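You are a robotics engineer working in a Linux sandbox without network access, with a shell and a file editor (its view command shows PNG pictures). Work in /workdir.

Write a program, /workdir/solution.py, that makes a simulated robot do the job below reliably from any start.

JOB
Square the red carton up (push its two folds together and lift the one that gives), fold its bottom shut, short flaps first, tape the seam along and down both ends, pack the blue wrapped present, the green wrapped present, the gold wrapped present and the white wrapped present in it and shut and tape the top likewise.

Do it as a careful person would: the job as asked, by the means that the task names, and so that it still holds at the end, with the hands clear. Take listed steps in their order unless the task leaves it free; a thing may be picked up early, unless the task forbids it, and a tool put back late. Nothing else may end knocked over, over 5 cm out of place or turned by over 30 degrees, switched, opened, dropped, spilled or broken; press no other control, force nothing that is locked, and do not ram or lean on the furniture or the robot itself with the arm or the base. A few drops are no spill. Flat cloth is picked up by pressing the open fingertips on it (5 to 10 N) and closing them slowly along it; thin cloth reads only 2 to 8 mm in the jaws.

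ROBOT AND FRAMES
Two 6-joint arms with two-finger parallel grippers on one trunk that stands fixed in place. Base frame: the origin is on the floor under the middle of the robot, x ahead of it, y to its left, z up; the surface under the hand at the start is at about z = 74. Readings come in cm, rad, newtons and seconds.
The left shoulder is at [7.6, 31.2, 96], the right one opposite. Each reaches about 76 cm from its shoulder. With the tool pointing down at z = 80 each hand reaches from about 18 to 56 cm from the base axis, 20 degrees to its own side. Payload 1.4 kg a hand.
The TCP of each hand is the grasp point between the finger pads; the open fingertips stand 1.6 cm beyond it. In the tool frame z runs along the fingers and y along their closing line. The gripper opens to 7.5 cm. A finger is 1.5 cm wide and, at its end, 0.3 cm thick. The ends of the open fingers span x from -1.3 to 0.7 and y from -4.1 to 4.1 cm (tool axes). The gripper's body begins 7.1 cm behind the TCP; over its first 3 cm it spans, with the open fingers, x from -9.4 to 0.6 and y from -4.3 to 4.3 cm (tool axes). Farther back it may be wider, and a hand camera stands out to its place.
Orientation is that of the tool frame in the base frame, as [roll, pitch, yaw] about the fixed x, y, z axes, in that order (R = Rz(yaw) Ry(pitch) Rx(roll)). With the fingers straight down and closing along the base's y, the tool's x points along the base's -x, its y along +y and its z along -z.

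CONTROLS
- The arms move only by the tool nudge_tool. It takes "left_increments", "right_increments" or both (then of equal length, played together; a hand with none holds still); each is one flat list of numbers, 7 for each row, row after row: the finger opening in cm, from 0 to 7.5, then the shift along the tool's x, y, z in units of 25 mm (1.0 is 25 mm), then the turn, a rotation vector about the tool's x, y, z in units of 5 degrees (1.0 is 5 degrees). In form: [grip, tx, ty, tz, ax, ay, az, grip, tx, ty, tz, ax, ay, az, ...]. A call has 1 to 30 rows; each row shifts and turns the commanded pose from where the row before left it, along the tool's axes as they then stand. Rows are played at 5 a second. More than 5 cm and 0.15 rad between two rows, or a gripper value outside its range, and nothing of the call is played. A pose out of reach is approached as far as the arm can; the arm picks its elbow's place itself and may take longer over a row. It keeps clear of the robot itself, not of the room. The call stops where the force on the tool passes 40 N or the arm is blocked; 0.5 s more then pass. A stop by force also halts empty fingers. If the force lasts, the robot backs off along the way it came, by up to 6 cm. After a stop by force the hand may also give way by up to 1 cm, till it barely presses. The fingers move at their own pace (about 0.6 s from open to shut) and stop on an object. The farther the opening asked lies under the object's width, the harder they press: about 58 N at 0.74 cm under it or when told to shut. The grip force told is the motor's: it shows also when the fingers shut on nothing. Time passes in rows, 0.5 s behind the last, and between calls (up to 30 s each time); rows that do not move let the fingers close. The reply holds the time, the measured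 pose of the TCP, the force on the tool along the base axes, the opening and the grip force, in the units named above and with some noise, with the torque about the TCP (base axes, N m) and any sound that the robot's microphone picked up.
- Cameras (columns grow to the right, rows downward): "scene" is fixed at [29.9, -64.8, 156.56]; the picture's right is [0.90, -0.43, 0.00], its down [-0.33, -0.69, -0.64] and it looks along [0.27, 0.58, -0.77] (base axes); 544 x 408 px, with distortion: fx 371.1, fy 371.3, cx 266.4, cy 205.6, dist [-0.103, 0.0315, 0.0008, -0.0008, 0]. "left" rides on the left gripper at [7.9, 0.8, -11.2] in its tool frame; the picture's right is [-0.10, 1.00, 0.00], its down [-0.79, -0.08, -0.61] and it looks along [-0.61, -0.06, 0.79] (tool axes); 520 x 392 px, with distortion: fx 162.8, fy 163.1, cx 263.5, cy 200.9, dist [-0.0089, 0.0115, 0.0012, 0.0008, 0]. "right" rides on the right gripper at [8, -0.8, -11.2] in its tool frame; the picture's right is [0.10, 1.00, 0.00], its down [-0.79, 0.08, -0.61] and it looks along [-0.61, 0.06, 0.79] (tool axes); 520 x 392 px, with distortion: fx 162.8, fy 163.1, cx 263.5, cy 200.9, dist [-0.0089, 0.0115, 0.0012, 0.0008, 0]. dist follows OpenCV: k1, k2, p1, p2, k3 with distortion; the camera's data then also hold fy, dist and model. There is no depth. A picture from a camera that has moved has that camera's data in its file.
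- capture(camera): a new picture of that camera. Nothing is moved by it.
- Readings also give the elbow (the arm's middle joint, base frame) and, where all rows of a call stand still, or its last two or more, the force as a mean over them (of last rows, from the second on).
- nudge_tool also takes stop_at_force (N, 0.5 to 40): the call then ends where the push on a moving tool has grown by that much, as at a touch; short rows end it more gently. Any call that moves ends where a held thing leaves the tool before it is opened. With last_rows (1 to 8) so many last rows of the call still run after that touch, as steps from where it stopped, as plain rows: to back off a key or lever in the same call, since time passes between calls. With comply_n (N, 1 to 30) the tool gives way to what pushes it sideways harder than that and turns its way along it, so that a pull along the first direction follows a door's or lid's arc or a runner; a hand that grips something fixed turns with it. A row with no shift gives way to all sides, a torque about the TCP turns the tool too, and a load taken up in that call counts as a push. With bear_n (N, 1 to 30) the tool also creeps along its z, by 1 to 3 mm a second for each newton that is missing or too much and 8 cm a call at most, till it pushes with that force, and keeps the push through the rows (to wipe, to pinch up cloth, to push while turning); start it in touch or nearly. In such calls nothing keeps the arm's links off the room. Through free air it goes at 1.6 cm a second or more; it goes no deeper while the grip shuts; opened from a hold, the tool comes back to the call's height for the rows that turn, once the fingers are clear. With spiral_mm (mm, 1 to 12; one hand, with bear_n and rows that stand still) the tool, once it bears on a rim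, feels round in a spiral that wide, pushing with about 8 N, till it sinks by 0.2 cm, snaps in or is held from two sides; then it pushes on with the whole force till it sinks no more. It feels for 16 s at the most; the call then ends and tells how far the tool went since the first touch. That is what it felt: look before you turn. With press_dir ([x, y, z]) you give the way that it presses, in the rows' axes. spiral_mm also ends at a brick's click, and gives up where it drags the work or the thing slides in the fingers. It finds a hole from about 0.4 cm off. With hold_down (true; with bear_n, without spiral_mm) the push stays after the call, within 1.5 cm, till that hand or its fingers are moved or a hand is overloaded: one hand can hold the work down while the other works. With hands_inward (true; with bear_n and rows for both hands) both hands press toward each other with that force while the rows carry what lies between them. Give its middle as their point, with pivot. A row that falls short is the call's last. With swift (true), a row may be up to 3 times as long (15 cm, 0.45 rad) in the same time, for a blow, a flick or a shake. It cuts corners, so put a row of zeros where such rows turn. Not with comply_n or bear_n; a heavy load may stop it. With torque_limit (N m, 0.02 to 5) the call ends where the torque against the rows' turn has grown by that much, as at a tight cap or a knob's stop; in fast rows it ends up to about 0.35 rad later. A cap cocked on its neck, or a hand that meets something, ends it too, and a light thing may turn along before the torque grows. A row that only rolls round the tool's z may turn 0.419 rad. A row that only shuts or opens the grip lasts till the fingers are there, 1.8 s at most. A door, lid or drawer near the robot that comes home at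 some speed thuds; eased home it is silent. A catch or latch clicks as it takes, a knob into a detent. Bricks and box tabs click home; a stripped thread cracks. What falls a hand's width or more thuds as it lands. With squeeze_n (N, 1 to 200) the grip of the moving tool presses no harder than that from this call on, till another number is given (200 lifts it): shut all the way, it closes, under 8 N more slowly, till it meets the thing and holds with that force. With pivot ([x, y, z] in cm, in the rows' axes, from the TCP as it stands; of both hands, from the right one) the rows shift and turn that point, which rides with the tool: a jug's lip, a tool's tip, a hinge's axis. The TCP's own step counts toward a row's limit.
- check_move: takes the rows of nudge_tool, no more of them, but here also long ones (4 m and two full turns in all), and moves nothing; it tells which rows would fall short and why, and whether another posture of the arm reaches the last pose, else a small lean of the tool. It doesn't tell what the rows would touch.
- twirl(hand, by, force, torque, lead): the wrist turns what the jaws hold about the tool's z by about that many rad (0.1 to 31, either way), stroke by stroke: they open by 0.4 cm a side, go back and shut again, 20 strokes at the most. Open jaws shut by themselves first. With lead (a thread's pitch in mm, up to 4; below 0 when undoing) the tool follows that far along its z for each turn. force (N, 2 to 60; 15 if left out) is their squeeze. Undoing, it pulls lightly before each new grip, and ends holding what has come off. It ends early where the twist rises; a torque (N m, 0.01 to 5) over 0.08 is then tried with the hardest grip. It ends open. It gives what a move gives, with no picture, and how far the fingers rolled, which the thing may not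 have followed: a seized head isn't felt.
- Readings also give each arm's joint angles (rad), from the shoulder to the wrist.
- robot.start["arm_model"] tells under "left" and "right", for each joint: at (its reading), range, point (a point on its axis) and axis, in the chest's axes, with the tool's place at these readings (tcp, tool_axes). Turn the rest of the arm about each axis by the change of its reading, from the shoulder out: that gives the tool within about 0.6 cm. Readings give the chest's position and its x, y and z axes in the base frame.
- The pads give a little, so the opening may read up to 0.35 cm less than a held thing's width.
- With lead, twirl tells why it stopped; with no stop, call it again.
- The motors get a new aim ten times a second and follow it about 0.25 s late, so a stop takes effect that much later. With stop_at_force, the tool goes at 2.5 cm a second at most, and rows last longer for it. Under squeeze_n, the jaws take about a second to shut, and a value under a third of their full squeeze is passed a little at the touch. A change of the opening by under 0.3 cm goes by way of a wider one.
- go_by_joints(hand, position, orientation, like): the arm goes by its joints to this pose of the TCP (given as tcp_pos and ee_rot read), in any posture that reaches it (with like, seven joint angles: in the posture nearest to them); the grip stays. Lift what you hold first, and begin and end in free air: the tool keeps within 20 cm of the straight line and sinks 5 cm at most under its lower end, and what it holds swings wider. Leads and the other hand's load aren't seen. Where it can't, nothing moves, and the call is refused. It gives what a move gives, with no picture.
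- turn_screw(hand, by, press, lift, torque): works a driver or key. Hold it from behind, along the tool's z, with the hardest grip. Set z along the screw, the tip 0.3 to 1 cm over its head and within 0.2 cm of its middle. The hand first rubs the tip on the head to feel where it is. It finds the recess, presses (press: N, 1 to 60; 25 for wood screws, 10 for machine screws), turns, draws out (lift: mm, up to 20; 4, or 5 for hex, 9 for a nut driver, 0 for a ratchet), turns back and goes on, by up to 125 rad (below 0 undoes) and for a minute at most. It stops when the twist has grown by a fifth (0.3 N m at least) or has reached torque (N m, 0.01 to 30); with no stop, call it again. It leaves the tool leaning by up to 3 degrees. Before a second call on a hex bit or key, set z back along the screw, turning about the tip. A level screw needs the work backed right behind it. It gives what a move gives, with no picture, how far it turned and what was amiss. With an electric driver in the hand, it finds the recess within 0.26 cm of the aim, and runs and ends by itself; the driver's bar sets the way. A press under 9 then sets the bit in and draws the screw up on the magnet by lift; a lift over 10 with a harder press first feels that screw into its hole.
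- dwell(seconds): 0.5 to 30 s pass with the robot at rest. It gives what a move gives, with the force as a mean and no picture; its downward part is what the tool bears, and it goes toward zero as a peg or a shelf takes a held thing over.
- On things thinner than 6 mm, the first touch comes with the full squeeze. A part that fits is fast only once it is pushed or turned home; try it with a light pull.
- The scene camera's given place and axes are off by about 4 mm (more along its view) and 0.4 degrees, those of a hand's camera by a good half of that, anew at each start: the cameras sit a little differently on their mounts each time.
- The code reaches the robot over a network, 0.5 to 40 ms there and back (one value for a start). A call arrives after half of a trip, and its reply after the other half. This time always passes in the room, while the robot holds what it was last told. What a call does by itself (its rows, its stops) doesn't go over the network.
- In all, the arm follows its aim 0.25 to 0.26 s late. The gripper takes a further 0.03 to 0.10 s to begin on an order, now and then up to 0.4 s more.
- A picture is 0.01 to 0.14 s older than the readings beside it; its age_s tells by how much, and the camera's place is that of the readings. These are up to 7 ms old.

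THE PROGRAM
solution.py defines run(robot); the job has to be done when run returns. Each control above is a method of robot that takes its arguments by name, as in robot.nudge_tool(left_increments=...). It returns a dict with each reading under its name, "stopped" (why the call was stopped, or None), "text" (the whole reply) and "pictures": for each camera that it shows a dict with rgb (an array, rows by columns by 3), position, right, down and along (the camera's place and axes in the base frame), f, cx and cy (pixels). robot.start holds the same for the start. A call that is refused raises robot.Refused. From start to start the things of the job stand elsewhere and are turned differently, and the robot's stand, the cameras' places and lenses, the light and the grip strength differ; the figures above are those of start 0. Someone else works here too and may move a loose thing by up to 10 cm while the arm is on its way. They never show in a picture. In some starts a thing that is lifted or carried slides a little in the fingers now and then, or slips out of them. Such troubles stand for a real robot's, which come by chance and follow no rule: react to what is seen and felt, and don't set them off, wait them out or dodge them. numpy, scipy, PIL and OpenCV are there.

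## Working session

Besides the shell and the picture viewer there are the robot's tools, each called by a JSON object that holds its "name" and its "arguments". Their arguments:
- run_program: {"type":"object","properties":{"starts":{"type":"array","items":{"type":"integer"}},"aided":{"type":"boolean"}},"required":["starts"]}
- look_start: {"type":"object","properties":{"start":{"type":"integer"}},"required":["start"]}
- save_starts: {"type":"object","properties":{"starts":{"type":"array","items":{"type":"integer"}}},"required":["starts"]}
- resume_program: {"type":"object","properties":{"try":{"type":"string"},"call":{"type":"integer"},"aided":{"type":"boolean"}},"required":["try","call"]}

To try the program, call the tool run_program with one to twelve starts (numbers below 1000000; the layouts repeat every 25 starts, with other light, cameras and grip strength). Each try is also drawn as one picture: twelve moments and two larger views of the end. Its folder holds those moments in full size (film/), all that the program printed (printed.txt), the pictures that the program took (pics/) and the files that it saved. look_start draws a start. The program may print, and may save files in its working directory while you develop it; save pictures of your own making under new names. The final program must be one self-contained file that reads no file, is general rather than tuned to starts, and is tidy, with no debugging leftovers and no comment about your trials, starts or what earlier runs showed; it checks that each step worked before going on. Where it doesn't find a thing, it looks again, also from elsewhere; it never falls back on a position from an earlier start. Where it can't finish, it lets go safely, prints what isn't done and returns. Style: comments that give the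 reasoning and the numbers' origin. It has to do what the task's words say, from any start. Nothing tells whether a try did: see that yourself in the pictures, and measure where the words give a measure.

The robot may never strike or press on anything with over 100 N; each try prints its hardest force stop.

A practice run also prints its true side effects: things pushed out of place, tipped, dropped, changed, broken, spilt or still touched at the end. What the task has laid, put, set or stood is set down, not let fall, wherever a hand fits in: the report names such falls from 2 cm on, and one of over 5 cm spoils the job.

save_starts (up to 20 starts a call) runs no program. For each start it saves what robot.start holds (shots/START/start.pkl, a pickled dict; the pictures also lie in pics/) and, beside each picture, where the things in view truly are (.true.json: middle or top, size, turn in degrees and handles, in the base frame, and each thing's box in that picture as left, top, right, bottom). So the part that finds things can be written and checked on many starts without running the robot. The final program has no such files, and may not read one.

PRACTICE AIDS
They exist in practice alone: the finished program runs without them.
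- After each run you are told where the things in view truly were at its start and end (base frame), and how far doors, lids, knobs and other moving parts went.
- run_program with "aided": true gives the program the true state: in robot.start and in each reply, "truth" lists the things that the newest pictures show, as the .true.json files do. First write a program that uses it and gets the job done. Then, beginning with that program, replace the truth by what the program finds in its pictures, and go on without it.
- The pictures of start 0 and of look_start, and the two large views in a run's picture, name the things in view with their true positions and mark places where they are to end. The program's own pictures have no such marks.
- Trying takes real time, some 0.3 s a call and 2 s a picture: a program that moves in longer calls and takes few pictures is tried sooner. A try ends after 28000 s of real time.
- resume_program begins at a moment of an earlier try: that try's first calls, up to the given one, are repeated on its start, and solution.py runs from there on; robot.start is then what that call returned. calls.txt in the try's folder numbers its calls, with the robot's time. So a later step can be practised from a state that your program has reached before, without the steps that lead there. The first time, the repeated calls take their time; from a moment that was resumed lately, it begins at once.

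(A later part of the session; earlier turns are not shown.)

```bash
cd /workdir; cat src/h_pack.py src/i_run.py
```

```text
# ---------------------------------------------------------------- the presents
SQUEEZE = 20                              # N: holds a present, and does not crush it
ENOUGH = .15                              # the least rating at which a present is taken
MOVING_DIPS, PACKING_DIPS = range(40, 89, 4), range(48, 57, 4)
# A finger is 2.5 cm thick above the present. Leaning the hand takes that away from the wall, and leaves room for a second present.
LEAN = 15
SIDES = dict(blue=-1, green=1, gold=1, white=-1)      # left (1) or right, in the half that is then the far one
ZONE = np.hypot(LONG, SHORT) + 3          # the carton is swivelled within this radius


def hand_front(dip):
    """How far the hand's shadow reaches ahead of the TCP. With the camera it is 21 cm long, the carton 22."""
    return np.maximum(9.4 * sin(dip) - 4.5 * cos(dip), 3.5)


def on_present(job, name, pose, turn, dip, above=0):
    """A hand across a present's width, 1 cm under its top. turn is 0 or 180, for the end from which it comes."""
    size, heading = job.sizes[name], pose[2] + turn
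    R = aim(heading, dip)
    # The present ends just within the hand's shadow.
    return job.spot(pose, size[2] - 1 + above) + az(heading) * col(size[0] / 2 + .6 - hand_front(dip)) + R @ TIP, R


def holds(job, arm, name, pose, options):
    """Rates ways (turn, dip) of taking a present at a pose. One that stands on end has to be laid down first."""
    score = job.rate(arm, [on_present(job, name, pose, *options, above) for above in (0, 3, 7)], 6.4, (name, 'arm'), .6)
    return score - 5 * (job.sizes[name][2] > 6)


def best_hold(job, arm, name, dips):
    options = grid((0, 180), dips)
    score = holds(job, arm, name, job.places[name], options.T) - abs(options[:, 1] - 56) / 100
    return score.max(), options[score.argmax()]


def movable(job, name):
    """How well the better hand could take a present, up to what is enough."""
    return min(max(best_hold(job, arm, name, MOVING_DIPS)[0] for arm in (job.left, job.right)), ENOUGH)


def packable(job, name):
    return min(best_hold(job, job.right, name, PACKING_DIPS)[0], ENOUGH)


def neighbours(job, name):
    return [other for other in PRESENTS if other != name and other in job.places]


def earlier(job, name):
    return [other for other in itertools.takewhile(name.__ne__, PRESENTS) if other in job.places]


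def take_present(job, arm, name, dips):
    """Lifts a present, and returns the hand's dip."""
    def hold(dips):
        score, way = best_hold(job, arm, name, dips)
        log('   pick hold', name, arm.name, '%.2f' % score, way)
        if score < -.4:
            raise Trouble('the %s present cannot be reached' % name)
        return way

    for _ in job.until_still(name):
        way = hold(dips)
        job.travel(arm, *on_present(job, name, job.places[name], *way, 7), OPEN)
        job.spy(name, arm)
    pose, size, way = job.places[name], job.sizes[name], hold(way[1:])
    job.travel(arm, *on_present(job, name, pose, *way, 6), OPEN)
    x = on_present(job, name, pose, *way)[0]
    arm.move(x + 3.5 * Z, step=1)
    # The jaws have 1 cm to spare on each side, so the way down makes up for the arm's lag.
    arm.move(x - .7 * (arm.point() - arm.aimed()) * [1, 1, 0], step=1)
    job.grasp(arm, name, size[1], squeeze_n=SQUEEZE)
    balls = job.spot(pose, 2) + grid(np.linspace(-1, 1, 4) * (size[0] / 2 - 1.5), (-1, 1), [0]) @ rot(Z, pose[2]).T
    arm.carry(np.c_[(balls - x) @ arm.R + TIP, [2] * 8])
    if not arm.shift(5 * Z, step=1.5):
        raise Trouble('the %s present was not lifted' % name)
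    return way[1]


def packing_pose(job, aside=0):
    """The carton lies along the right arm for packing: at the place of work, or this much further round to the right."""
    base = np.array([BASE_X, -BASE_Y, job.table])
    x = base + rot(Z, -aside) @ (job.spot(job.work) - base)
    return np.r_[x[:2], job.right.bearing(x) - 8]


def standing_at(job, pose):
    return [Carton([*pose, 90] + [0] * 8, STANDING, job.table).bounds()]


def off_zone(job, name, poses):
    """How far a present at each of these poses keeps from the place where the carton is worked on."""
    local = ((job.spot(job.work) - job.spot(poses.T))[:, None] @ rot(Z, poses[:, 2]))[:, 0, :2]
    return norm(np.maximum(abs(local) - job.sizes[name][:2] / 2, 0)) - ZONE


def in_turn(job, name, rating):
    """A rating as it will be at this present's turn: beside the carton, and with those before it packed."""
    return job.supposing(rating, carton=standing_at(job, packing_pose(job)), **{other: [] for other in earlier(job, name)})


def astray(job, name):
    """Whether a present lies in the carton's way, or would be out of reach behind it."""
    return off_zone(job, name, job.places[name][None])[0] < -1.2 or in_turn(job, name, lambda: max(
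        best_hold(job, job.left, name, MOVING_DIPS)[0], packable(job, name))) < ENOUGH


def free_place(job, arm, name, dip):
    """A place out of the carton's way where this hand can set a present down, at best one from where it can be packed."""
    poses = grid(np.arange(job.front + 4, 62, 1.5), np.arange(-6, job.side - 2, 1.5), range(-90, 91, 15))
    half = job.sizes[name][:2] / 2
    inside = np.minimum(poses[:, 0] - job.front - half @ abs(az(poses[:, 2])).T[:2], job.side - poses[:, 1] - half @ abs(az(poses[:, 2])).T[1::-1])
    room = np.min([footprint_room(job, poses, half, (name,)) - 1.5, off_zone(job, name, poses), inside], 0)
    poses, room = poses[room > -1], room[room > -1]
    if not len(poses):
        raise Trouble('there is no room for the %s present' % name)
    score = np.min([holds(job, arm, name, poses.T, (0, dip)), .4 + room / 3, np.full(len(poses), .6)], 0)

    def rated(hand, most):
        return np.clip(holds(job, hand, name, poses.T, (0, 52)), -.3, most)

    # Second best is a place from where it can be moved again, or packed once its neighbours are.
    alone = {other: [] for other in neighbours(job, name)}
    later = in_turn(job, name, lambda: rated(job.right, .6) + np.maximum(rated(job.left, .3), rated(job.right, .3))
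                    + job.supposing(lambda: rated(job.right, .2), **alone))
    score = score + np.where(score > 0, later, -1) - norm(poses[:, :2] - job.places[name][:2]) / 150
    waiting = [other for other in neighbours(job, name) if job.carton.rack < 45 and astray(job, other)]

    def ease():
        return (sum(3 * max(movable(job, other), -.3) for other in waiting) + sum(in_turn(job, other, lambda: (
            3 * max(movable(job, other), -.3) + max(packable(job, other), -.3) / 2)) for other in earlier(job, name)))

    # The best places are tried in turn for how much they would hinder the hands at presents that are taken before.
    unhindered, tried = job.supposing(ease, **{name: []}), np.zeros(len(poses), bool)
    for _ in range(40):
        best = score.argmax()
        if not tried[best]:
            alike = ~tried & (norm(poses[:, :2] - poses[best, :2]) < 1.6) & (abs(poses[:, 2] - poses[best, 2]) < 20)
            score[alike] -= unhindered - job.supposing(ease, **{name: job.cover(name, poses[best])})
            tried |= alike
    best = np.argmax(score - 9 * ~tried)
    log('   pick place', name, '%.2f' % score[best], '%.2f' % later[best], poses[best], tried.sum())
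    return poses[best]


def pull_in(job, name):
    """Hooks a fingertip over a present's far edge and draws it closer. That turns it along the arm, or lays it down."""
    way = 7

    def edge(arm, end, heading):
        """A point on the far side, near one end (1 or -1), or the middle of the far end (0); and the normal there."""
        pose, size = job.places[name], job.sizes[name]
        ahead = az(arm.bearing(job.spot(pose)) + heading)
        out = az(pose[2] + 90 * abs(end))
        out = out * col(np.sign((out * ahead).sum(-1)))
        point = job.spot(pose, size[2] - 1) + out * col(np.where(end, size[1], size[0]) / 2) + az(pose[2]) * col(end * (size[0] / 2 - 1.7))
        return point, out, ahead

    def hook(arm, end, heading, dip, above=0, pulled=0):
        point, _, ahead = edge(arm, end, heading)
        return point + above * Z + ahead * col(.8 + 1 / np.tan(np.radians(dip)) - pulled), aim(azimuth(ahead), dip)

    def merit(arm):
        pose, (end, heading, dip) = job.places[name], options.T
        _, out, ahead = edge(arm, end, heading)
        drawn = np.c_[(job.spot(pose) - max(way / 2, .7 * job.sizes[name][2]) * ahead)[:, :2], np.full(len(options), pose[2])]
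        rating = job.rate(arm, [hook(arm, *options.T, *where) for where in ((4, 0), (0, 0), (0, way))], 0, (name, 'arm'), .6)
        room = np.min([footprint_room(job, drawn, job.sizes[name][:2] / 2, (name,)), job.carton.bounds().distance(job.spot(drawn.T, 2)) - 5,
                       3 * (drawn[:, 0] - job.front - 3), 3 * (job.side - drawn[:, 1] - 3)], 0)
        # An edge that faces the pull is best, and the end that is nearer already comes round soonest.
        nearer = -end * (az(pose[2]) @ az(arm.bearing(job.spot(pose))))
        return np.minimum(rating, .5) + np.minimum(room, 0) / 8 + .7 * (out * ahead).sum(-1) + .4 * nearer + dip / 100 - abs(heading) / 200

    options = grid((-1, 0, 1), range(-30, 31, 10), range(34, 67, 4))
    for _ in job.until_still(name):
        arm = max(job.left, job.right, key=lambda arm: merit(arm).max())
        option = options[merit(arm).argmax()]
        log('   pick hook', arm.name, '%.2f' % merit(arm).max(), option)
        if merit(arm).max() < 0:
            raise Trouble('the %s present cannot be reached' % name)
        job.park(job.other(arm))
        job.travel(arm, *hook(arm, *option, 6, 2), 0)
        job.spy(name, arm)
    job.travel(arm, *hook(arm, *option, 4))
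    arm.move(*hook(arm, *option), step=1)
    job.tumbled.add(name)
    arm.move(*hook(arm, *option, 0, way), force=-Z, step=.8)
    arm.shift(6 * Z, step=1.5)
    job.spy(name, arm)
    note(job, 'pulled', f1(job.places[name]), present_truth(job, name))


def slide_carton_aside(job, name):
    """Slides the open carton away from a present that lies against it. Tells whether that would help."""
    def free(carton):
        return job.supposing(lambda: movable(job, name), carton=carton, **{other: [] for other in neighbours(job, name)}) >= ENOUGH

    poses = np.array([packing_pose(job, aside) for aside in (0, 5, 10, 15)])
    for pose, room in zip(poses, footprint_room(job, poses, np.array([LONG, SHORT]), (name,))):
        if room > 1 and not free(job.things['carton']) and free(standing_at(job, pose)):
            swivel(job, pose)
            return True
    return False


def better_hand(job, name):
    """The hand to move a present with, and its dip."""
    arm = max(job.left, job.right, key=lambda arm: best_hold(job, arm, name, MOVING_DIPS)[0] + .25 * arm.side)
    return arm, best_hold(job, arm, name, MOVING_DIPS)[1][1]


def obstacle(job, name, rating=movable):
    """A present that keeps the hands from this one, and that can be set down where it does not."""
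    loose = [other for other in neighbours(job, name) if movable(job, other) >= ENOUGH]
    for other in sorted(loose, key=lambda other: norm(job.places[other][:2] - job.places[name][:2])):
        def free(boxes):
            return job.supposing(lambda: rating(job, name), **{**{one: [] for one in loose}, other: boxes}) >= ENOUGH

        arm, dip = better_hand(job, other)
        if free([]) and not free(job.things[other]) and free(job.cover(other, free_place(job, arm, other, dip))):
            return other


def lay_open(job, name):
    """Sees to it that a hand can take a present: moves what is in the way, or else draws the present closer."""
    for _ in range(6):
        if movable(job, name) >= ENOUGH:
            return
        other = obstacle(job, name)
        if other:
            move_present(job, other)
        elif job.carton.rack < 45 or not slide_carton_aside(job, name):
            pull_in(job, name)


def move_present(job, name):
    arm = better_hand(job, name)[0]
    job.park(job.other(arm))
    dip = take_present(job, arm, name, MOVING_DIPS)
    held = arm.held
    arm.carry()
    pose = free_place(job, arm, name, dip)
    arm.carry(held)
    job.set_down(arm, pose, *on_present(job, name, pose, 0, dip))


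def clear_table(job):
    # The presents that can be taken go first, which may free the others.
    for last in (False, False, True):
        for name in sorted(PRESENTS, key=lambda name: -job.places[name][1]):
            if astray(job, name) and (last or movable(job, name) >= ENOUGH):
                lay_open(job, name)
                if astray(job, name):
                    move_present(job, name)


def in_carton(job, side, dip, back, across, above):
    """The hand in the far half of the carton, towards its left (side 1) or right wall."""
    R = rot(az(job.carton.yaw), side * LEAN) @ aim(job.carton.yaw, dip)
    return job.carton.at(LONG - hand_front(dip) - back, side * across, above) + R @ TIP, R


def seen_inside(job, name):
    """Looks at a present's place in the carton, where all else is red."""
    side = SIDES[name]
    job.travel(job.right, *in_carton(job, side, 56, 2, 2.5, FLAP + 6))
    size, view = job.sizes[name], job.view(job.right)
    along, across = grid(np.arange(LONG - size[0], LONG - 1, .5), np.arange(2, 6.5, .5)).T
    pixels = view.project(job.carton.at(along, side * across, job.table + size[2] - job.carton.rim[2]))
    seen = view.read(view.open, pixels)
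    log('   inside', name, (seen & (view.read(view.red, pixels) < .7)).sum(), seen.sum(), len(seen))
    return (seen & (view.read(view.red, pixels) < .7)).sum() > .3 * seen.sum()


def pack(job, name):
    """Sets a present down in the far half of the carton. The hand may brush the walls: the light carton then centres itself."""
    arm, side = job.right, SIDES[name]
    if name not in job.places:
        return
    for again in range(4):
        if packable(job, name) < ENOUGH:
            (pull_in if again == 2 else lay_open)(job, name)
        if packable(job, name) < ENOUGH:
            move_present(job, again and obstacle(job, name, packable) or name)
    job.park(job.left)
    dip = take_present(job, arm, name, PACKING_DIPS)
    job.begun.add(name)
    size = job.sizes[name]
    floor = (size[2] - 1) * cos(LEAN) + size[1] / 2 * sin(LEAN) + 2 * BOARD + job.table - job.carton.rim[2]

    def over(back, across, above):
        return in_carton(job, side, dip, back, across, above)

    # First the present passes the far flap's edge, then the camera the near one's.
    way = [(1.2, 2.2, FLAP + 6.5), (1.2, 2.2, FLAP + 5), (1.2, 2.2, FLAP + 1.3), (-.3, 2.6, FLAP + .3),
           (-.3, 3.2, 4), (-.1, 3.9, 0), (-.1, 3.9, floor + 2), (-.1, 3.9, floor)]

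    def lower(stack):
        miss = O
        for k in range(1, len(way)):
            x, R = over(*way[k])
            arm.move(x - miss, R, step=1)
            note(job, 'down', f1((arm.point() - x) @ rot(Z, job.carton.yaw)), f1(arm.pushing()))
            if (arm.point() - x)[2] > 1.5:
                # It may lie on another present, as long as its top is 1 cm under the rim.
                if stack and arm.point()[2] < over(0, 0, -2.3)[0][2]:
                    return arm.move(arm.point())
                job.move({arm: [over(*point) for point in way[k - 1::-1]]}, 1.5)
                return False
            if k < 3:
                miss = miss + .6 * (arm.point() - x) * [1, 1, 0]
        return True

    for stack in (False, True, True):
        for _ in job.until_still():
            job.travel(arm, *over(*way[0]))
            job.look(arm, shift=.7, least=.35)       # the arm hides most of the carton from the fixed camera
        if lower(stack):
            break
    else:
        raise Trouble('the %s present does not go in' % name)
    job.release(arm, size[1] + 1)
    job.dropped = name, arm.point()
    job.move({arm: [over(.3, 3.2, max(floor + 3, arm.aimed()[2] - job.carton.rim[2])), over(.3, 2.5, 0), over(.3, 2.5, FLAP), over(.3, 2.5, FLAP + 6)]}, 1.5)
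    note(job, 'packed', present_truth(job, name))
    track_down(job)
    if name in job.places:
        raise Trouble('the %s present is not in the carton' % name)


def track_down(job):
    """Finds what has left a hand. A present that did so over the open carton, and is nowhere else, lies in it."""
    name, x = job.dropped
    over = name in job.begun and job.carton.bounds().distance(np.r_[x[:2], job.carton.rim[2]]) < 2
    if not (over and seen_inside(job, name)):
        job.tumbled.add(name)
        for arm, about in ((job.left, job.places[name]), (job.right, x))[::-1 if name == 'gun' else 1]:
            job.park(job.other(arm))
            if job.search(name, arm, about):
                job.dropped = None
                return
        if not over:
            raise Trouble('the %s is not to be found' % called(name))
    del job.places[name]
    job.dropped = None


# ---------------------------------------------------------------- the job

def stand_up(job):
    turn_over(job, X, STANDING, np.r_[job.work[:2] + [-1.5, 2], -98])


def face_work(job):
    swivel(job, job.work)


def face_work_upright(job):
    """The carton is now 8 cm lower, and hands that work level with its rim need more room before the robot's plate."""
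    spare = job.things['leaflet'][0].distance(job.spot(job.work, 6)) - 20
    swivel(job, job.work + np.clip(min(44 - job.work[0], spare), 0, 3) * X)


def face_packing(job, by=0, *senses):
    swivel(job, packing_pose(job) + [0, 0, by], *senses)


def tip(job, stance):
    """The first quarter of the turn onto the taped bottom, or only the way to where the arms can make it."""
    turn_over(job, Y, stance, np.r_[job.work[:2] + [-.5, 2], -10])


def set_upright(job):
    turn_over(job, Y, rot(Y, 180), np.r_[job.work[:2] + [0, 1], -5], 2)
    job.expect(job.carton.changed(upper=[0] * 4, lower=[90] * 4, stance=STANDING))


# What each step is called, and its actions with their arguments. Every action can be begun anew after a mishap.
SHUTTING = [(fold_short_flaps,), (fold_left_flap,), (fold_long_flaps,)]
STEPS = (
    ('finding the things', [(survey,)]),
    ('squaring the carton up', [(clear_table,), (square,), (stand_up,), (face_work,)]),
    ('folding the bottom shut', SHUTTING),
    ('taping the bottom', [(tape,)]),
    ('turning the carton over', [(tip, STANDING), (tip, ON_SHORT_WALL), (set_upright,)]),
    ('packing the blue present', [(face_packing,), (pack, 'blue')]),
    ('packing the green present', [(pack, 'green')]),
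    ('packing the gold present', [(face_packing, 90, 1), (face_packing, 0, 1), (pack, 'gold')]),
    ('packing the white present', [(pack, 'white')]),
    ('folding the top shut', [(face_work_upright,), *SHUTTING]),
    ('taping the top', [(tape,)]),
    ('putting the tape gun back', [(return_gun,), (Job.overlook,)]))


def draw_out(job, arm):
    """Draws a hand 9 cm upwards, back along its fingers or in between, whichever is freest."""
    outs = unit(mix(Z, -arm.R[:, 2], col(np.linspace(0, 1, 5))))

    def room(by):
        p, R = arm.p + by * outs, np.tile(arm.R, (len(outs), 1, 1))
        return np.minimum(job.clearance(arm, inverse(arm.side, p, R)[0], arm.grip), 2) + 10 * np.minimum(arm.angles(p, R)[1], 0)

    best = job.supposing(lambda: np.argmax(room(3) + room(6) + room(9)), carton=job.carton.boards() if job.carton else [])
    with contextlib.suppress(Trouble):
        arm.shift(9 * outs[best], step=1.5)


def let_go(job):
    """Takes the force off both hands, draws them out, and puts back what they hold."""
    job.things.pop('lane', None)
    hands = job.left, job.right
    for arm in hands:
        arm.at = TIP
        if arm.taken and arm.gap() < 1:
            job.dropped, arm.taken = (arm.taken[0], arm.point()), None
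            arm.carry()
    job.move({arm: [Aim(arm.point(), arm.pose()[1], arm.grip if arm.taken else np.clip(arm.gap() + 1.5, 2.5, OPEN))] for arm in hands},
             1, squeeze_n=200)
    for arm in hands:
        for _ in range(3):
            draw_out(job, arm)
            if not job.carton or job.carton.bounds().distance(arm.aimed()) > 0:
                break
    if job.carton:
        job.expect(job.carton)
    for arm in hands:
        if arm.taken:
            name, x, R = arm.taken
            job.set_down(arm, job.places[name], x, R)
    job.overlook()


def put_back(job):
    """Brings a carton that was pushed away to where it stood: by a flap while one stands up, else between both hands."""
    wanted, carton = job.wanted, job.carton
    goal = np.r_[wanted[:2], carton.yaw + wrap(wanted[2] - carton.yaw, 180)]
    try:
        if np.allclose(carton.stance, STANDING) and max(carton.upper[[LEFT, RIGHT]]) < 10:
            swivel(job, goal, 1 if goal[2] > carton.yaw else -1)
        else:
            turn_over(job, Y, carton.stance, goal, 2 * (carton.centre[2] < job.table + SHORT))
    finally:
        job.wanted = wanted


def attempt(job, action, *arguments):
    """Does an action. After a mishap the robot lets go, looks at the carton anew and begins that action again."""
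    for tried in range(7):
        job.variety = .08 * max(tried - 1, 0)
        try:
            if tried:
                let_go(job)
                if job.work is not None:
                    job.look(job.left, job.right, shift=4, rack=10, flaps=20 * ((action,) in SHUTTING))
            if job.dropped:
                track_down(job)
            if job.gun_up < 0:
                flip_gun(job)
            if job.displaced():
                put_back(job)
            return action(job, *arguments)
        except (Trouble, job.robot.Refused) as trouble:
            note(job, 'RETRY', trouble, where(trouble))
            if tried == 6:
                raise


def run(robot):
    job = Job(robot)
    for k, (name, actions) in enumerate(STEPS):
        try:
            for action in actions:
                attempt(job, *action)
        except (Trouble, robot.Refused) as trouble:
            print('Stopped while %s: %s. Not done: %s.' % (name, trouble, ', '.join(name for name, _ in STEPS[k:])))
            with contextlib.suppress(Trouble, robot.Refused):
                let_go(job)
            return
    print('The carton is packed and taped.')
```

```bash
cd /workdir; cat src/f_shut.py; cat tools/ed.py; cat tools/low.sh; cat /tmp/tl.sh; cat tools/sum.sh
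```

```text
# ---------------------------------------------------------------- folding the flaps
RIGHT, FAR, LEFT, NEAR = range(4)
SET = .59                                 # the share of a bend that a crease keeps, after it was held for 25 s
MOMENTS = 36, 27                          # N cm that bend a long and a short crease


class Flap:
    """An upper flap of the standing carton. Its angle counts from upright, inwards."""

    def __init__(self, carton, which):
        self.out = az(carton.yaw + 90 * which - 90)
        self.hinge = carton.centre + WALLS[which % 2] * Z + self.out * ((SHORT, LONG)[which % 2] + BOARD / 2)

    def along(self, angle):
        return Z * col(cos(angle)) - self.out * col(sin(angle))

    def at(self, angle, radius, off=0):
        return self.hinge + self.along(angle) * col(radius) + self.along(angle - 90) * col(off)

    def polar(self, x, off):
        inward, up = (self.hinge - x) @ self.out, (x - self.hinge)[2]
        radius = np.hypot(inward, up)
        return np.degrees(np.arctan2(inward, up) + off / radius), radius


def set_flap(job, which, angle):
    upper = job.carton.upper.copy()
    upper[which] = angle
    job.expect(job.carton.changed(upper=upper))


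class Push:
    """One hand's way of folding a flap with its fingertips."""

    def __init__(self, job, arm, which, last):
        self.job, self.arm, self.which, self.last = job, arm, which, last
        self.first = job.carton.upper[which]
        self.moment = MOMENTS[which % 2]
        # Two fingertips side by side keep the near wall from turning, which would shear the carton.
        self.gap = OPEN if which == NEAR else 0
        options = grid([0] if which == NEAR else range(40, 91, 10), range(15, 51, 5), range(30, 76, 5))
        wish = {RIGHT: (70, 20, 35), FAR: (80, 30, 60), LEFT: (70, 20, 35), NEAR: (0, 20, 55)}[which]
        job.things['carton'] = [board for k, board in enumerate(job.carton.boards()) if k not in self.touched()]
        self.way = job.choose(arm, options, lambda *way: [self.ready(way)] + [
            self.touch(t, way=way) for t in np.linspace(0, 1 if which % 2 else .7, 5)],
            self.gap, ('arm',), abs(options - wish) @ [.004, .01, .005], 1.5)
        job.expect(job.carton)

    def touched(self):
        return [4 + self.which]

    def angle(self, t):
        return self.first + (self.last - self.first) * t

    def touch(self, t, off=.5, way=None):
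        heading, low, steep = self.way if way is None else way
        carton, angle = self.job.carton, self.angle(t)
        x = Flap(carton, self.which).at(angle, mix(6.6, 5.4, (angle - 45) / 45), off)
        if self.which == FAR:
            # Fingers that reach over from the side meet this flap's edge first, 3 cm short of their tips.
            x = x + 1.5 * az(carton.yaw + 90) + Flap(carton, FAR).along(angle - 90) * mix(1.2, 0, angle / 50)
        return x, aim(carton.yaw - self.arm.side * heading, mix(low, steep, t))

    def ready(self, way=None):
        x, R = self.touch(0, 2.5, way)
        return x + Z * (4 if self.which == FAR else 0), R

    def aim(self, t):
        flap, angle = Flap(self.job.carton, self.which), self.angle(t)
        x, R = self.touch(t)
        # A push towards the hinge as well presses the carton onto the table.
        force = flap.along(angle + 90) * self.moment / flap.polar(x, 0)[1] - 1.5 * flap.along(angle) * cos(min(angle, 90))
        return Aim(x, R, force=force * mix(.3, 1, (angle - self.first) / 15))

    def behind(self, t):
        """By how much the flap lags. Also learns how stiff its crease is."""
        flap, angle = Flap(self.job.carton, self.which), self.angle(t)
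        got, radius = flap.polar(self.arm.point(), (self.touch(t)[0] - flap.hinge) @ flap.along(angle - 90))
        log('      %s th %.0f got %.0f r %.1f M %.0f/%.0f' % (self.arm.name[0], angle, got, radius, self.moment, self.arm.pushing() @ flap.along(got + 90) * radius))
        if radius < 3:
            raise Trouble('the fingers slid down the flap')
        if angle > self.first + 12:
            self.moment = np.clip(self.arm.pushing() @ flap.along(got + 90) * radius + .3 * (angle - got),
                                  .85 * MOMENTS[self.which % 2], 60)
        return angle - got

    def withdraw(self):
        set_flap(self.job, self.which, SET * self.last)
        return [self.touch(.8, .8), self.touch(.6, 1.5), self.touch(.45, 2)]


class Brace(Push):
    """The left hand's fingertips on the wall under its flap, where they take the other hand's push."""

    def __init__(self, job, push):
        self.push = push
        super().__init__(job, job.left, LEFT, 0)

    def touched(self):
        return [LEFT]

    def touch(self, t, off=.5, way=None):
        return Flap(self.job.carton, LEFT).at(0, -1.3, off), super().touch(0, off, way)[1]

    def aim(self, t):
        return Aim(*self.touch(t), force=-self.push.aim(t).force * [1, 1, 0])

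    def withdraw(self):
        return [self.touch(0, off) for off in (.8, 1.5, 2.5)]


def push_flaps(job, flaps, last):
    """Folds two opposite flaps, or the right one, to this angle and lets go. Each hand holds the carton against the other."""
    for _ in job.until_still():
        pushes = [Push(job, arm, which, last) for arm, which in zip((job.right, job.left), flaps)]
        hands = pushes if len(flaps) == 2 else [*pushes, Brace(job, *pushes)]
        job.take_up({hand.arm: (*hand.ready(), hand.gap) for hand in hands})
        job.look(job.left, job.right, shift=.7)
    job.move({hand.arm: [hand.ready(), hand.touch(0, 2)] for hand in hands}, 1.5)
    before = 0
    for t in np.r_[0, np.linspace(.14, 1, int(last / 22) + 1)]:
        for _ in range(3):
            job.move({hand.arm: [hand.aim((before + t) / 2), hand.aim(t)] for hand in hands}, .7)
            before = t
            lags = [push.behind(t) for push in pushes]
            note(job)
            if (max(lags) if t == 1 else np.mean(lags)) < 6:
                break
        if np.mean(lags) > 10:
            raise Trouble('a flap does not fold')
    job.wait(25)
    job.move({hand.arm: hand.withdraw() for hand in hands}, 1)


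def lock_short_flaps(job, bias):
    """Folds the left flap while the right hand's fingertips hold one short flap each. Tells whether it went.

    The short flaps spring back by 15 degrees from shut, and a long flap would jam against their edges.
    """
    left, right, last = job.left, job.right, 66

    def press(heading, dip, above):
        return job.carton.at(bias, -.8, above), aim(job.carton.yaw + heading, dip)

    def pinch(dip, angle, back=0):
        # On the flap's near end and in its plane: a pinch bends it without pushing the carton away.
        R = rot(az(job.carton.yaw), angle) @ aim(job.carton.yaw, dip)
        return Flap(job.carton, LEFT).at(angle, 5.9) + (2.1 - LONG) * az(job.carton.yaw) - back * R[..., 2], R

    options, dips = grid((76, 82, 88), range(50, 71, 4)), grid(range(12, 37, 3))
    for _ in job.until_still():
        # Too steep a hand would come down on the right flap's edge.
        first, job.things['carton'] = job.carton.upper[LEFT], [job.carton.boards()[4 + RIGHT]]
        dip = job.choose(left, dips, lambda dip: [pinch(dip, first, 6), pinch(dip, last - 12), pinch(dip, last), pinch(dip, SET * last, 6)],
                         1, ('arm',), dips[:, 0] / 200)[0]
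        job.things['carton'] = job.carton.boards()
        way = job.choose(right, options, lambda *way: [press(*way, 4), press(*way, 7)], OPEN, ('arm',), abs(options - [85, 54]) @ [.01, .01])
        job.take_up({left: (*pinch(dip, first, 6), 4), right: (*press(*way, 5), OPEN)})
        job.look(left, right, shift=.7)
    first, miss, along = job.carton.upper[LEFT], O, az(job.carton.yaw)
    job.move({right: [press(*way, 4)], left: [pinch(dip, first, 4)]}, 1)
    # The arms come to rest some millimetres off their aim, and here 6 mm are all there is to spare.
    for above, force in ((3.2, 0), (2.6, 0), (-.7, 3)):
        miss = miss + .7 * (right.point() - press(*way, 0)[0]) @ along * along
        right.move(press(*way, above)[0] - miss, force=-force * Z, step=.6)
    note(job, 'pressed', f1(right.point() - press(*way, -.7)[0]))
    left.move(*pinch(dip, first), step=1)
    left.move(grip=0)
    for angles in ((10, 20), (30,), (42, 54, last)):
        job.move({left: [Aim(*pinch(dip, angle), force=-2 * Z) for angle in angles]}, 1)
        note(job, 'pinch', angles[-1], f1(left.point() - left.aimed()), f1(rotvec(left.pose()[1] @ left.R.T)))
        # A jammed flap levers the carton up, and the hand with it.
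        jammed = (left.point() - left.aimed())[2] > 1.2
        if jammed:
            break
    if jammed:
        left.move(*pinch(dip, 0), step=1)
    else:
        job.wait(10)
        left.move(*pinch(dip, SET * last), step=1)
        for which, angle in ((LEFT, SET * last), (FAR, 85), (NEAR, 85)):
            set_flap(job, which, angle)
    left.move(grip=3)
    left.shift(-6 * left.R[:, 2], step=1.5)
    right.move(right.aimed() - 3 * right.R[:, 2], step=1)
    right.move(*press(*way, 8))
    return not jammed


def fold_short_flaps(job):
    push_flaps(job, (FAR, NEAR), 127)


def fold_left_flap(job):
    if not any(lock_short_flaps(job, bias) for bias in (0, 0, .6, -.6, 1.1, -1.1)):
        raise Trouble('the left flap jams on the short ones')


def fold_long_flaps(job):
    """They spring back, and are left standing like a roof."""
    # Where the empty carton has slid away from the right hand, only the left flap is folded, and the right one has to catch up.
    if job.carton.upper[RIGHT] < 28 and job.carton.upper[LEFT] > 46:
        push_flaps(job, (RIGHT,), 66)
    push_flaps(job, (RIGHT, LEFT), 92)
    job.look(job.left, job.right, shift=.7)
    if min(job.carton.upper[[LEFT, RIGHT]]) < 38:
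        raise Trouble('the long flaps sprang open')
def sub(f,a,b,n=1):
    f='/workdir/src/'+f; s=open(f).read(); assert a in s,(f,a); open(f,'w').write(s.replace(a,b,n))
def cut(f,a,b,new):
    f='/workdir/src/'+f; s=open(f).read(); i=s.index(a); j=s.index(b,i) if b else len(s); open(f,'w').write(s[:i]+new+s[j:])
#!/bin/bash
# low.sh starts... : dry-runs in two processes, shows failures and low ratings
cd /workdir; cat src/[a-z]_*.py src/dev.py src/exp.py > solution.py
tools/dry.py "$@" 2>&1 | cut -c1-170
awk '/####/{printf "\n%s:",$2} /pick place/{printf " [%s>%s]",$3,$4} /pick hook /{printf " HOOK %s %s;",$3,$4} /pick hold /{if($5<0.3)printf " hold %s %s %s;",$3,$4,$5} /pick/&&$2!="hold"&&$2!="place"{if($4<0.25)printf " %s %s %s;",$2,$3,$4}' /tmp/dry/log.txt; echo
awk '/ hub /{f=1} f' runs/$1/log.txt | grep -v '^   pick' | awk '/!!/{h=$0; sub(/.*heard: /,"",h); next} {print $0, (h?"<"h:""); h=""}' | sed 's/ T h.* C / C /; s/ T .*//' | cut -c1-110
#!/bin/bash
# sum.sh [run no] : last step reached and retries
cd /workdir; N=${1:-$(ls runs | tail -1 | cut -d_ -f1)}; for R in runs/${N}_*; do echo "#### $R $(grep '^==' $R/log.txt | tail -1)"; awk '/^==/{s=$2} /RETRY/{print "  ",s,$0}' $R/log.txt | sed "s/'//g; s/attempt[0-9]*, //; s/ [a-z]b90//g" | cut -c1-190 | head -${2:-5}; done
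```

```bash
cd /workdir; R=$(ls -d runs/072_start144*); awk '/== tape2/{f=1} f' $R/log.txt | grep -v '^   pick' | awk '/!!/{h=$0; sub(/.*heard: /,"",h); next} {print $0, (h?"<"h:""); h=""}' | sed 's/ T h.* C / C /; s/ T .*//' | cut -c1-110 | sed -n 1,48p; echo; R=$(ls -d runs/072_start145*); awk '/== tape2/{f=1} f' $R/log.txt | grep -v '^   pick' | awk '/!!/{h=$0; sub(/.*heard: /,"",h); next} {print $0, (h?"<"h:""); h=""}' | sed 's/ T h.* C / C /; s/ T .*//' | cut -c1-110 | sed -n 1,62p
```

```text
== tape2 560 t1016 
   find gun 36.8,-67.1,23.1 1.00 
   find gun 46.7,-58.2,91.3 0.39 
566 took gun gap 2.18 36.8,-67.1,23.1
571 hub 0.94 17482 C -0.5,-0.6,-0.0
574 see 44.3,-15.6,79.2/-33 r89 f56,85,53,85 q0.65 l 0.0,0.3,0.4,-2.3,1.2,1.3
575 flatten -7.5,0.1,5.6 0.6,-0.7,-1.4
576 flatten -7.5,0.1,4.0 0.7,-1.5,-3.6
577 flatten -7.7,-0.1,2.2 0.4,-0.3,-6.9
578 flatten -7.7,0.3,0.7 0.4,-1.1,-13.1
579 flatten -7.6,0.5,0.6 1.9,-2.5,-17.5
581 see 44.3,-15.3,79.2/-33 r89 f90,90,90,90 q0.83 l 0.1,0.2,0.3,-2.2,0.8,1.5
582 aim 14.8 2.0 g74 at 14.3,0.2,2.5 F 0.9,1.0,-2.1 C -0.4,-0.5,-0.0 
583 aim 14.8 -5.0 g74 at 14.4,0.2,-4.1 F 1.3,2.2,-3.9 C -0.4,-0.5,-0.0 
584 aim 12.6 -5.0 g74 at 12.9,-0.2,-4.3 F -0.7,2.0,-2.9 C -0.4,-0.5,-0.0 
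585 aim 12.9 -5.0 g74 at 12.7,-0.2,-4.3 F -2.3,2.7,-3.9 C -0.4,-0.5,-0.0 <rip']
586 aim 12.7 -5.0 g74 at 12.4,-0.1,-4.4 F -4.2,2.4,-3.6 C -0.4,-0.5,-0.0 
587 aim 12.4 -3.8 g74 at 12.4,-0.0,-3.6 F -5.1,1.3,-1.9 C -0.4,-0.5,-0.0 <rip']
588 aim 12.4 -2.6 g74 at 12.4,-0.1,-2.5 F -5.2,1.2,-1.8 C -0.4,-0.5,-0.0 
589 aim 12.4 -1.4 g74 at 12.4,-0.0,-1.4 F -5.3,0.8,-1.3 C -0.4,-0.5,-0.0 <rip']
590 aim 12.4 -0.4 g74 at 11.7,0.4,0.3 F -4.2,1.8,-3.6 C -0.4,-0.5,-0.0 <rip']
591 aim 11.7 -0.5 g74 at 11.7,0.4,0.7 F -1.3,2.0,-3.6 C -0.4,-0.5,-0.0 
592 aim 11.7 0.0 g74 at 11.5,0.4,1.0 F -1.1,0.7,-2.8 C -0.4,-0.5,-0.0 
593 aim 11.7 0.4 g74 at 10.3,0.3,1.3 F -0.3,0.9,-3.5 C -0.4,-0.5,-0.0 
594 aim 9.5 1.4 g74 at 8.7,-0.8,1.4 F 0.9,0.7,-2.3 C -0.4,-0.5,-0.0 
595 aim 9.6 1.4 g74 at 8.4,-0.7,1.1 F 0.2,1.7,-7.9 C -0.4,-0.5,-0.0 <rip']
596 aim 9.0 1.1 g74 at 8.0,-0.1,1.2 F 0.4,1.9,-8.6 C -0.4,-0.5,-0.0 
597 aim 7.5 1.2 g74 at 6.6,0.0,1.2 F 0.2,1.5,-8.0 C -0.4,-0.5,-0.0 <rip']
598 aim 6.0 1.2 g74 at 5.1,0.0,1.1 F 0.2,1.4,-7.9 C -0.4,-0.5,-0.0 <rip']
603 aim 3.5 1.1 g66 at 2.4,0.1,1.1 F 1.2,2.4,-9.4 C -0.4,-0.5,-0.0 <rip']
604 aim 1.0 1.1 g62 at 0.1,0.1,1.1 F 1.3,2.4,-9.2 C -0.4,-0.5,-0.0 <rip']
605 aim -1.5 1.1 g57 at -2.5,0.1,1.2 F 2.5,3.7,-10.6 C -0.4,-0.5,-0.0 <rip']
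606 aim -4.0 1.2 g53 at -4.8,0.0,1.2 F 2.5,3.3,-9.7 C -0.4,-0.5,-0.0 <rip']
607 aim -6.5 1.2 g48 at -7.2,0.1,1.2 F 3.4,4.1,-10.2 C -0.4,-0.5,-0.0 <rip']
608 aim -8.5 1.2 g45 at -9.1,-0.0,1.2 F 2.2,2.7,-8.1 C -0.4,-0.5,-0.0 <rip']
609 aim -10.3 1.2 g42 at -12.5,-1.5,-1.9 F 4.8,4.7,-7.2 C -0.4,-0.5,-0.0 <rip']
609 RETRY the roller does not run along the top ['tape1956', 'run_tape1903']
623 see 44.4,-15.2,79.2/-33 r89 f90,90,90,90 q0.71 l 0.0,0.1,0.2,-2.3,-0.2,2.0 r 0.3,-0.4,0.3,-0.6,-2.7,-2.4
   find gun 36.9,-67.1,22.6 1.00 
   find gun 47.0,-58.0,91.3 0.36 
629 took gun gap 2.18 36.9,-67.1,22.6
634 hub 0.88 17210 C -0.4,-0.6,-0.0
637 see 44.4,-15.3,79.2/-33 r89 f90,90,90,90 q0.82 l -0.0,0.5,-0.0,-1.5,1.2,1.3
638 flatten -7.3,0.2,2.3 -0.0,-1.2,-1.0
639 flatten -7.5,0.2,0.7 0.5,-2.0,-3.8
640 flatten -7.5,0.2,0.5 0.4,-2.1,-8.3
641 flatten -7.4,0.8,0.2 -1.4,-0.1,-11.1
642 flatten -7.4,0.9,0.2 0.7,-1.8,-15.8

== tape2 493 t895 
   find gun 36.9,-70.6,20.1 1.00 
500 took gun gap 2.18 36.9,-70.6,20.1
505 hub 0.99 17912 
508 see 43.4,-16.3,79.2/-33 r89 f54,85,52,85 q0.62 l -0.4,-1.0,0.8,-3.6,-1.4,-0.7
509 flatten -7.4,0.0,5.6 0.5,-0.6,-0.9
510 flatten -7.3,-0.1,4.0 0.6,-0.7,-2.9
511 flatten -7.4,-0.3,2.1 0.1,0.8,-5.9
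512 flatten -7.4,0.1,0.7 -0.7,0.1,-12.0
513 flatten -7.3,0.4,0.6 1.3,-2.0,-16.8
515 see 43.5,-16.0,79.2/-33 r90 f90,90,90,90 q0.80 l -0.4,-1.1,0.6,-3.6,-1.4,-0.9
516 aim 14.8 2.0 g74 at 14.7,-0.2,1.8 F 0.2,-0.1,0.1 C -0.5,-0.2,-0.0 
517 aim 14.8 -5.0 g74 at 14.7,0.1,-4.9 F 0.3,0.1,-0.6 C -0.5,-0.2,-0.0 
518 aim 12.6 -5.0 g74 at 12.6,-0.1,-5.2 F -1.5,-0.0,0.1 C -0.5,-0.2,-0.0 
519 aim 12.6 -5.0 g74 at 12.4,-0.0,-5.3 F -3.4,-0.2,0.3 C -0.5,-0.2,-0.0 
520 aim 12.4 -5.0 g74 at 12.2,-0.0,-5.3 F -5.2,0.1,-0.0 C -0.5,-0.2,-0.0 
521 aim 12.2 -3.8 g74 at 12.2,-0.1,-4.4 F -5.7,-0.5,0.4 C -0.5,-0.2,-0.0 <rip, snap, rip']
522 aim 12.2 -2.6 g74 at 12.2,-0.0,-3.3 F -6.0,-1.0,1.6 C -0.5,-0.2,-0.0 <rip']
523 aim 12.2 -1.4 g74 at 12.2,-0.0,-2.0 F -6.0,-1.0,1.7 C -0.5,-0.2,-0.0 
524 aim 12.2 -0.4 g74 at 12.2,-0.0,-1.1 F -6.0,-1.2,2.0 C -0.5,-0.2,-0.0 <rip']
525 aim 12.2 -0.5 g74 at 12.4,0.0,-1.0 F -3.1,-1.0,1.4 C -0.5,-0.2,-0.0 
526 aim 12.4 0.0 g74 at 12.5,0.0,-0.5 F -2.4,-0.6,1.2 C -0.5,-0.2,-0.0 
527 aim 12.4 0.4 g74 at 12.5,0.0,-0.3 F -2.7,-1.1,1.8 C -0.5,-0.2,-0.0 
528 aim 12.4 0.8 g74 at 12.3,0.0,0.2 F -2.4,-0.7,1.1 C -0.5,-0.2,-0.0 
529 aim 12.4 1.2 g74 at 12.1,0.0,0.5 F -2.1,-0.4,0.7 C -0.5,-0.2,-0.0 
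530 aim 12.4 1.6 g74 at 11.7,0.1,0.9 F -1.7,-0.4,0.3 C -0.5,-0.2,-0.0 
531 aim 12.4 2.0 g74 at 11.4,0.1,1.3 F -1.7,-0.5,0.5 C -0.5,-0.2,-0.0 
532 aim 12.4 2.4 g74 at 10.8,0.1,1.6 F -1.3,-0.8,0.7 C -0.5,-0.2,-0.0 
533 aim 10.2 1.4 g74 at 10.2,0.3,1.6 F 0.3,-0.2,-1.8 C -0.5,-0.2,-0.0 
534 aim 10.3 1.6 g74 at 9.6,-0.1,1.2 F -0.5,-0.5,-5.5 C -0.5,-0.2,-0.0 <rip']
535 aim 9.0 1.2 g74 at 9.1,0.0,1.2 F -0.6,-0.3,-6.1 C -0.5,-0.2,-0.0 
536 aim 7.5 1.2 g74 at 7.5,0.1,1.2 F -0.7,-0.7,-5.9 C -0.5,-0.2,-0.0 <rip']
537 aim 6.0 1.2 g74 at 5.9,0.0,1.2 F -0.6,-0.5,-6.0 C -0.5,-0.2,-0.0 <rip']
542 aim 3.5 1.2 g66 at 3.4,0.0,1.2 F -0.4,-0.3,-6.4 C -0.5,-0.2,-0.0 <rip']
543 aim 1.0 1.2 g62 at 0.9,-0.0,1.2 F -0.5,-0.6,-5.8 C -0.5,-0.2,-0.0 <rip']
544 aim -1.5 1.2 g57 at -1.7,0.1,1.2 F -0.3,-0.0,-6.4 C -0.5,-0.2,-0.0 <rip']
545 aim -4.0 1.2 g53 at -4.3,0.2,1.2 F -0.2,0.1,-6.6 C -0.5,-0.2,-0.0 <rip']
546 aim -6.5 1.2 g48 at -6.9,0.1,1.2 F 0.6,0.9,-7.4 C -0.5,-0.2,-0.0 <rip']
547 aim -8.5 1.2 g45 at -8.8,-0.1,1.1 F 0.5,0.7,-7.1 C -0.5,-0.2,-0.0 <rip']
548 aim -9.6 1.1 g43 at -9.8,-0.0,1.1 F -0.2,-0.1,-6.2 C -0.5,-0.2,-0.0 <rip']
549 aim -9.9 1.1 g42 at -9.9,-0.0,1.2 F -0.2,-0.8,-2.6 C -0.5,-0.2,-0.0 
550 aim -10.4 1.1 g42 at -10.2,-0.0,1.2 F -0.6,-1.1,-2.6 C -0.5,-0.2,-0.0 
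551 aim -10.9 1.1 g42 at -10.6,-0.1,1.2 F -1.0,-1.4,-2.3 C -0.5,-0.2,-0.0 
552 aim -11.4 1.1 g42 at -11.0,-0.1,1.2 F -1.5,-1.9,-2.2 C -0.5,-0.2,-0.0 
553 aim -11.9 1.1 g42 at -12.1,0.1,0.6 F -0.2,-1.3,-2.4 C -0.5,-0.2,-0.0 
554 aim -12.4 1.1 g42 at -13.0,-0.3,-0.3 F -0.1,-1.6,-0.9 C -0.5,-0.2,-0.0 
555 aim -12.6 -1.2 g42 at -12.7,-0.0,-1.4 F 3.6,1.3,-1.8 C -0.5,-0.2,-0.0 
557 aim -12.7 -1.3 g42 at -12.6,-0.1,-1.6 F 4.8,0.4,-1.7 C -0.5,-0.2,-0.0 
558 aim -12.7 -1.3 g42 at -12.5,-0.2,-1.7 F 6.4,0.6,-1.9 C -0.5,-0.2,-0.0 <rip']
559 aim -12.7 -2.2 g42 at -12.5,-0.1,-2.5 F 6.7,1.2,-2.2 C -0.5,-0.2,-0.0 <rip']
560 aim -12.7 -3.1 g42 at -12.5,-0.1,-3.4 F 7.3,1.8,-2.8 C -0.5,-0.2,-0.0 
561 aim -12.7 -4.0 g42 at -12.5,0.1,-4.3 F 7.3,1.6,-3.0 C -0.5,-0.2,-0.0 <rip']
562 aim -12.7 -4.8 g42 at -12.5,0.0,-5.1 F 7.0,1.4,-2.6 C -0.5,-0.2,-0.0 
563 aim -12.7 -4.8 g46 at -12.6,0.4,-4.8 F 3.2,-0.5,-0.8 C -0.5,-0.2,-0.0 
564 aim -12.7 -4.8 g50 at -12.6,0.3,-4.7 F 2.4,-1.4,-0.1 C -0.5,-0.2,-0.0 <snap']
565 aim -15.7 -4.4 g50 at -15.9,0.1,-4.6 F -0.6,-1.7,0.9 C -0.5,-0.2,-0.0 
566 aim -16.7 5.0 g50 at -16.9,0.3,4.8 F -2.2,-4.3,2.6 C -0.5,-0.2,-0.0 
579 see 43.6,-16.1,79.2/-33 r90 f90,90,90,90 q0.77 l 0.2,-1.0,0.2,-3.1,-2.4,-0.4 r 0.5,-0.2,-0.2,-0.8,-0.1,-1.
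   tape along the seam 42 42 
   tape down the end 5 5 
== back 579 t1019 
   find gun 36.9,-71.1,21.5 0.75 
```

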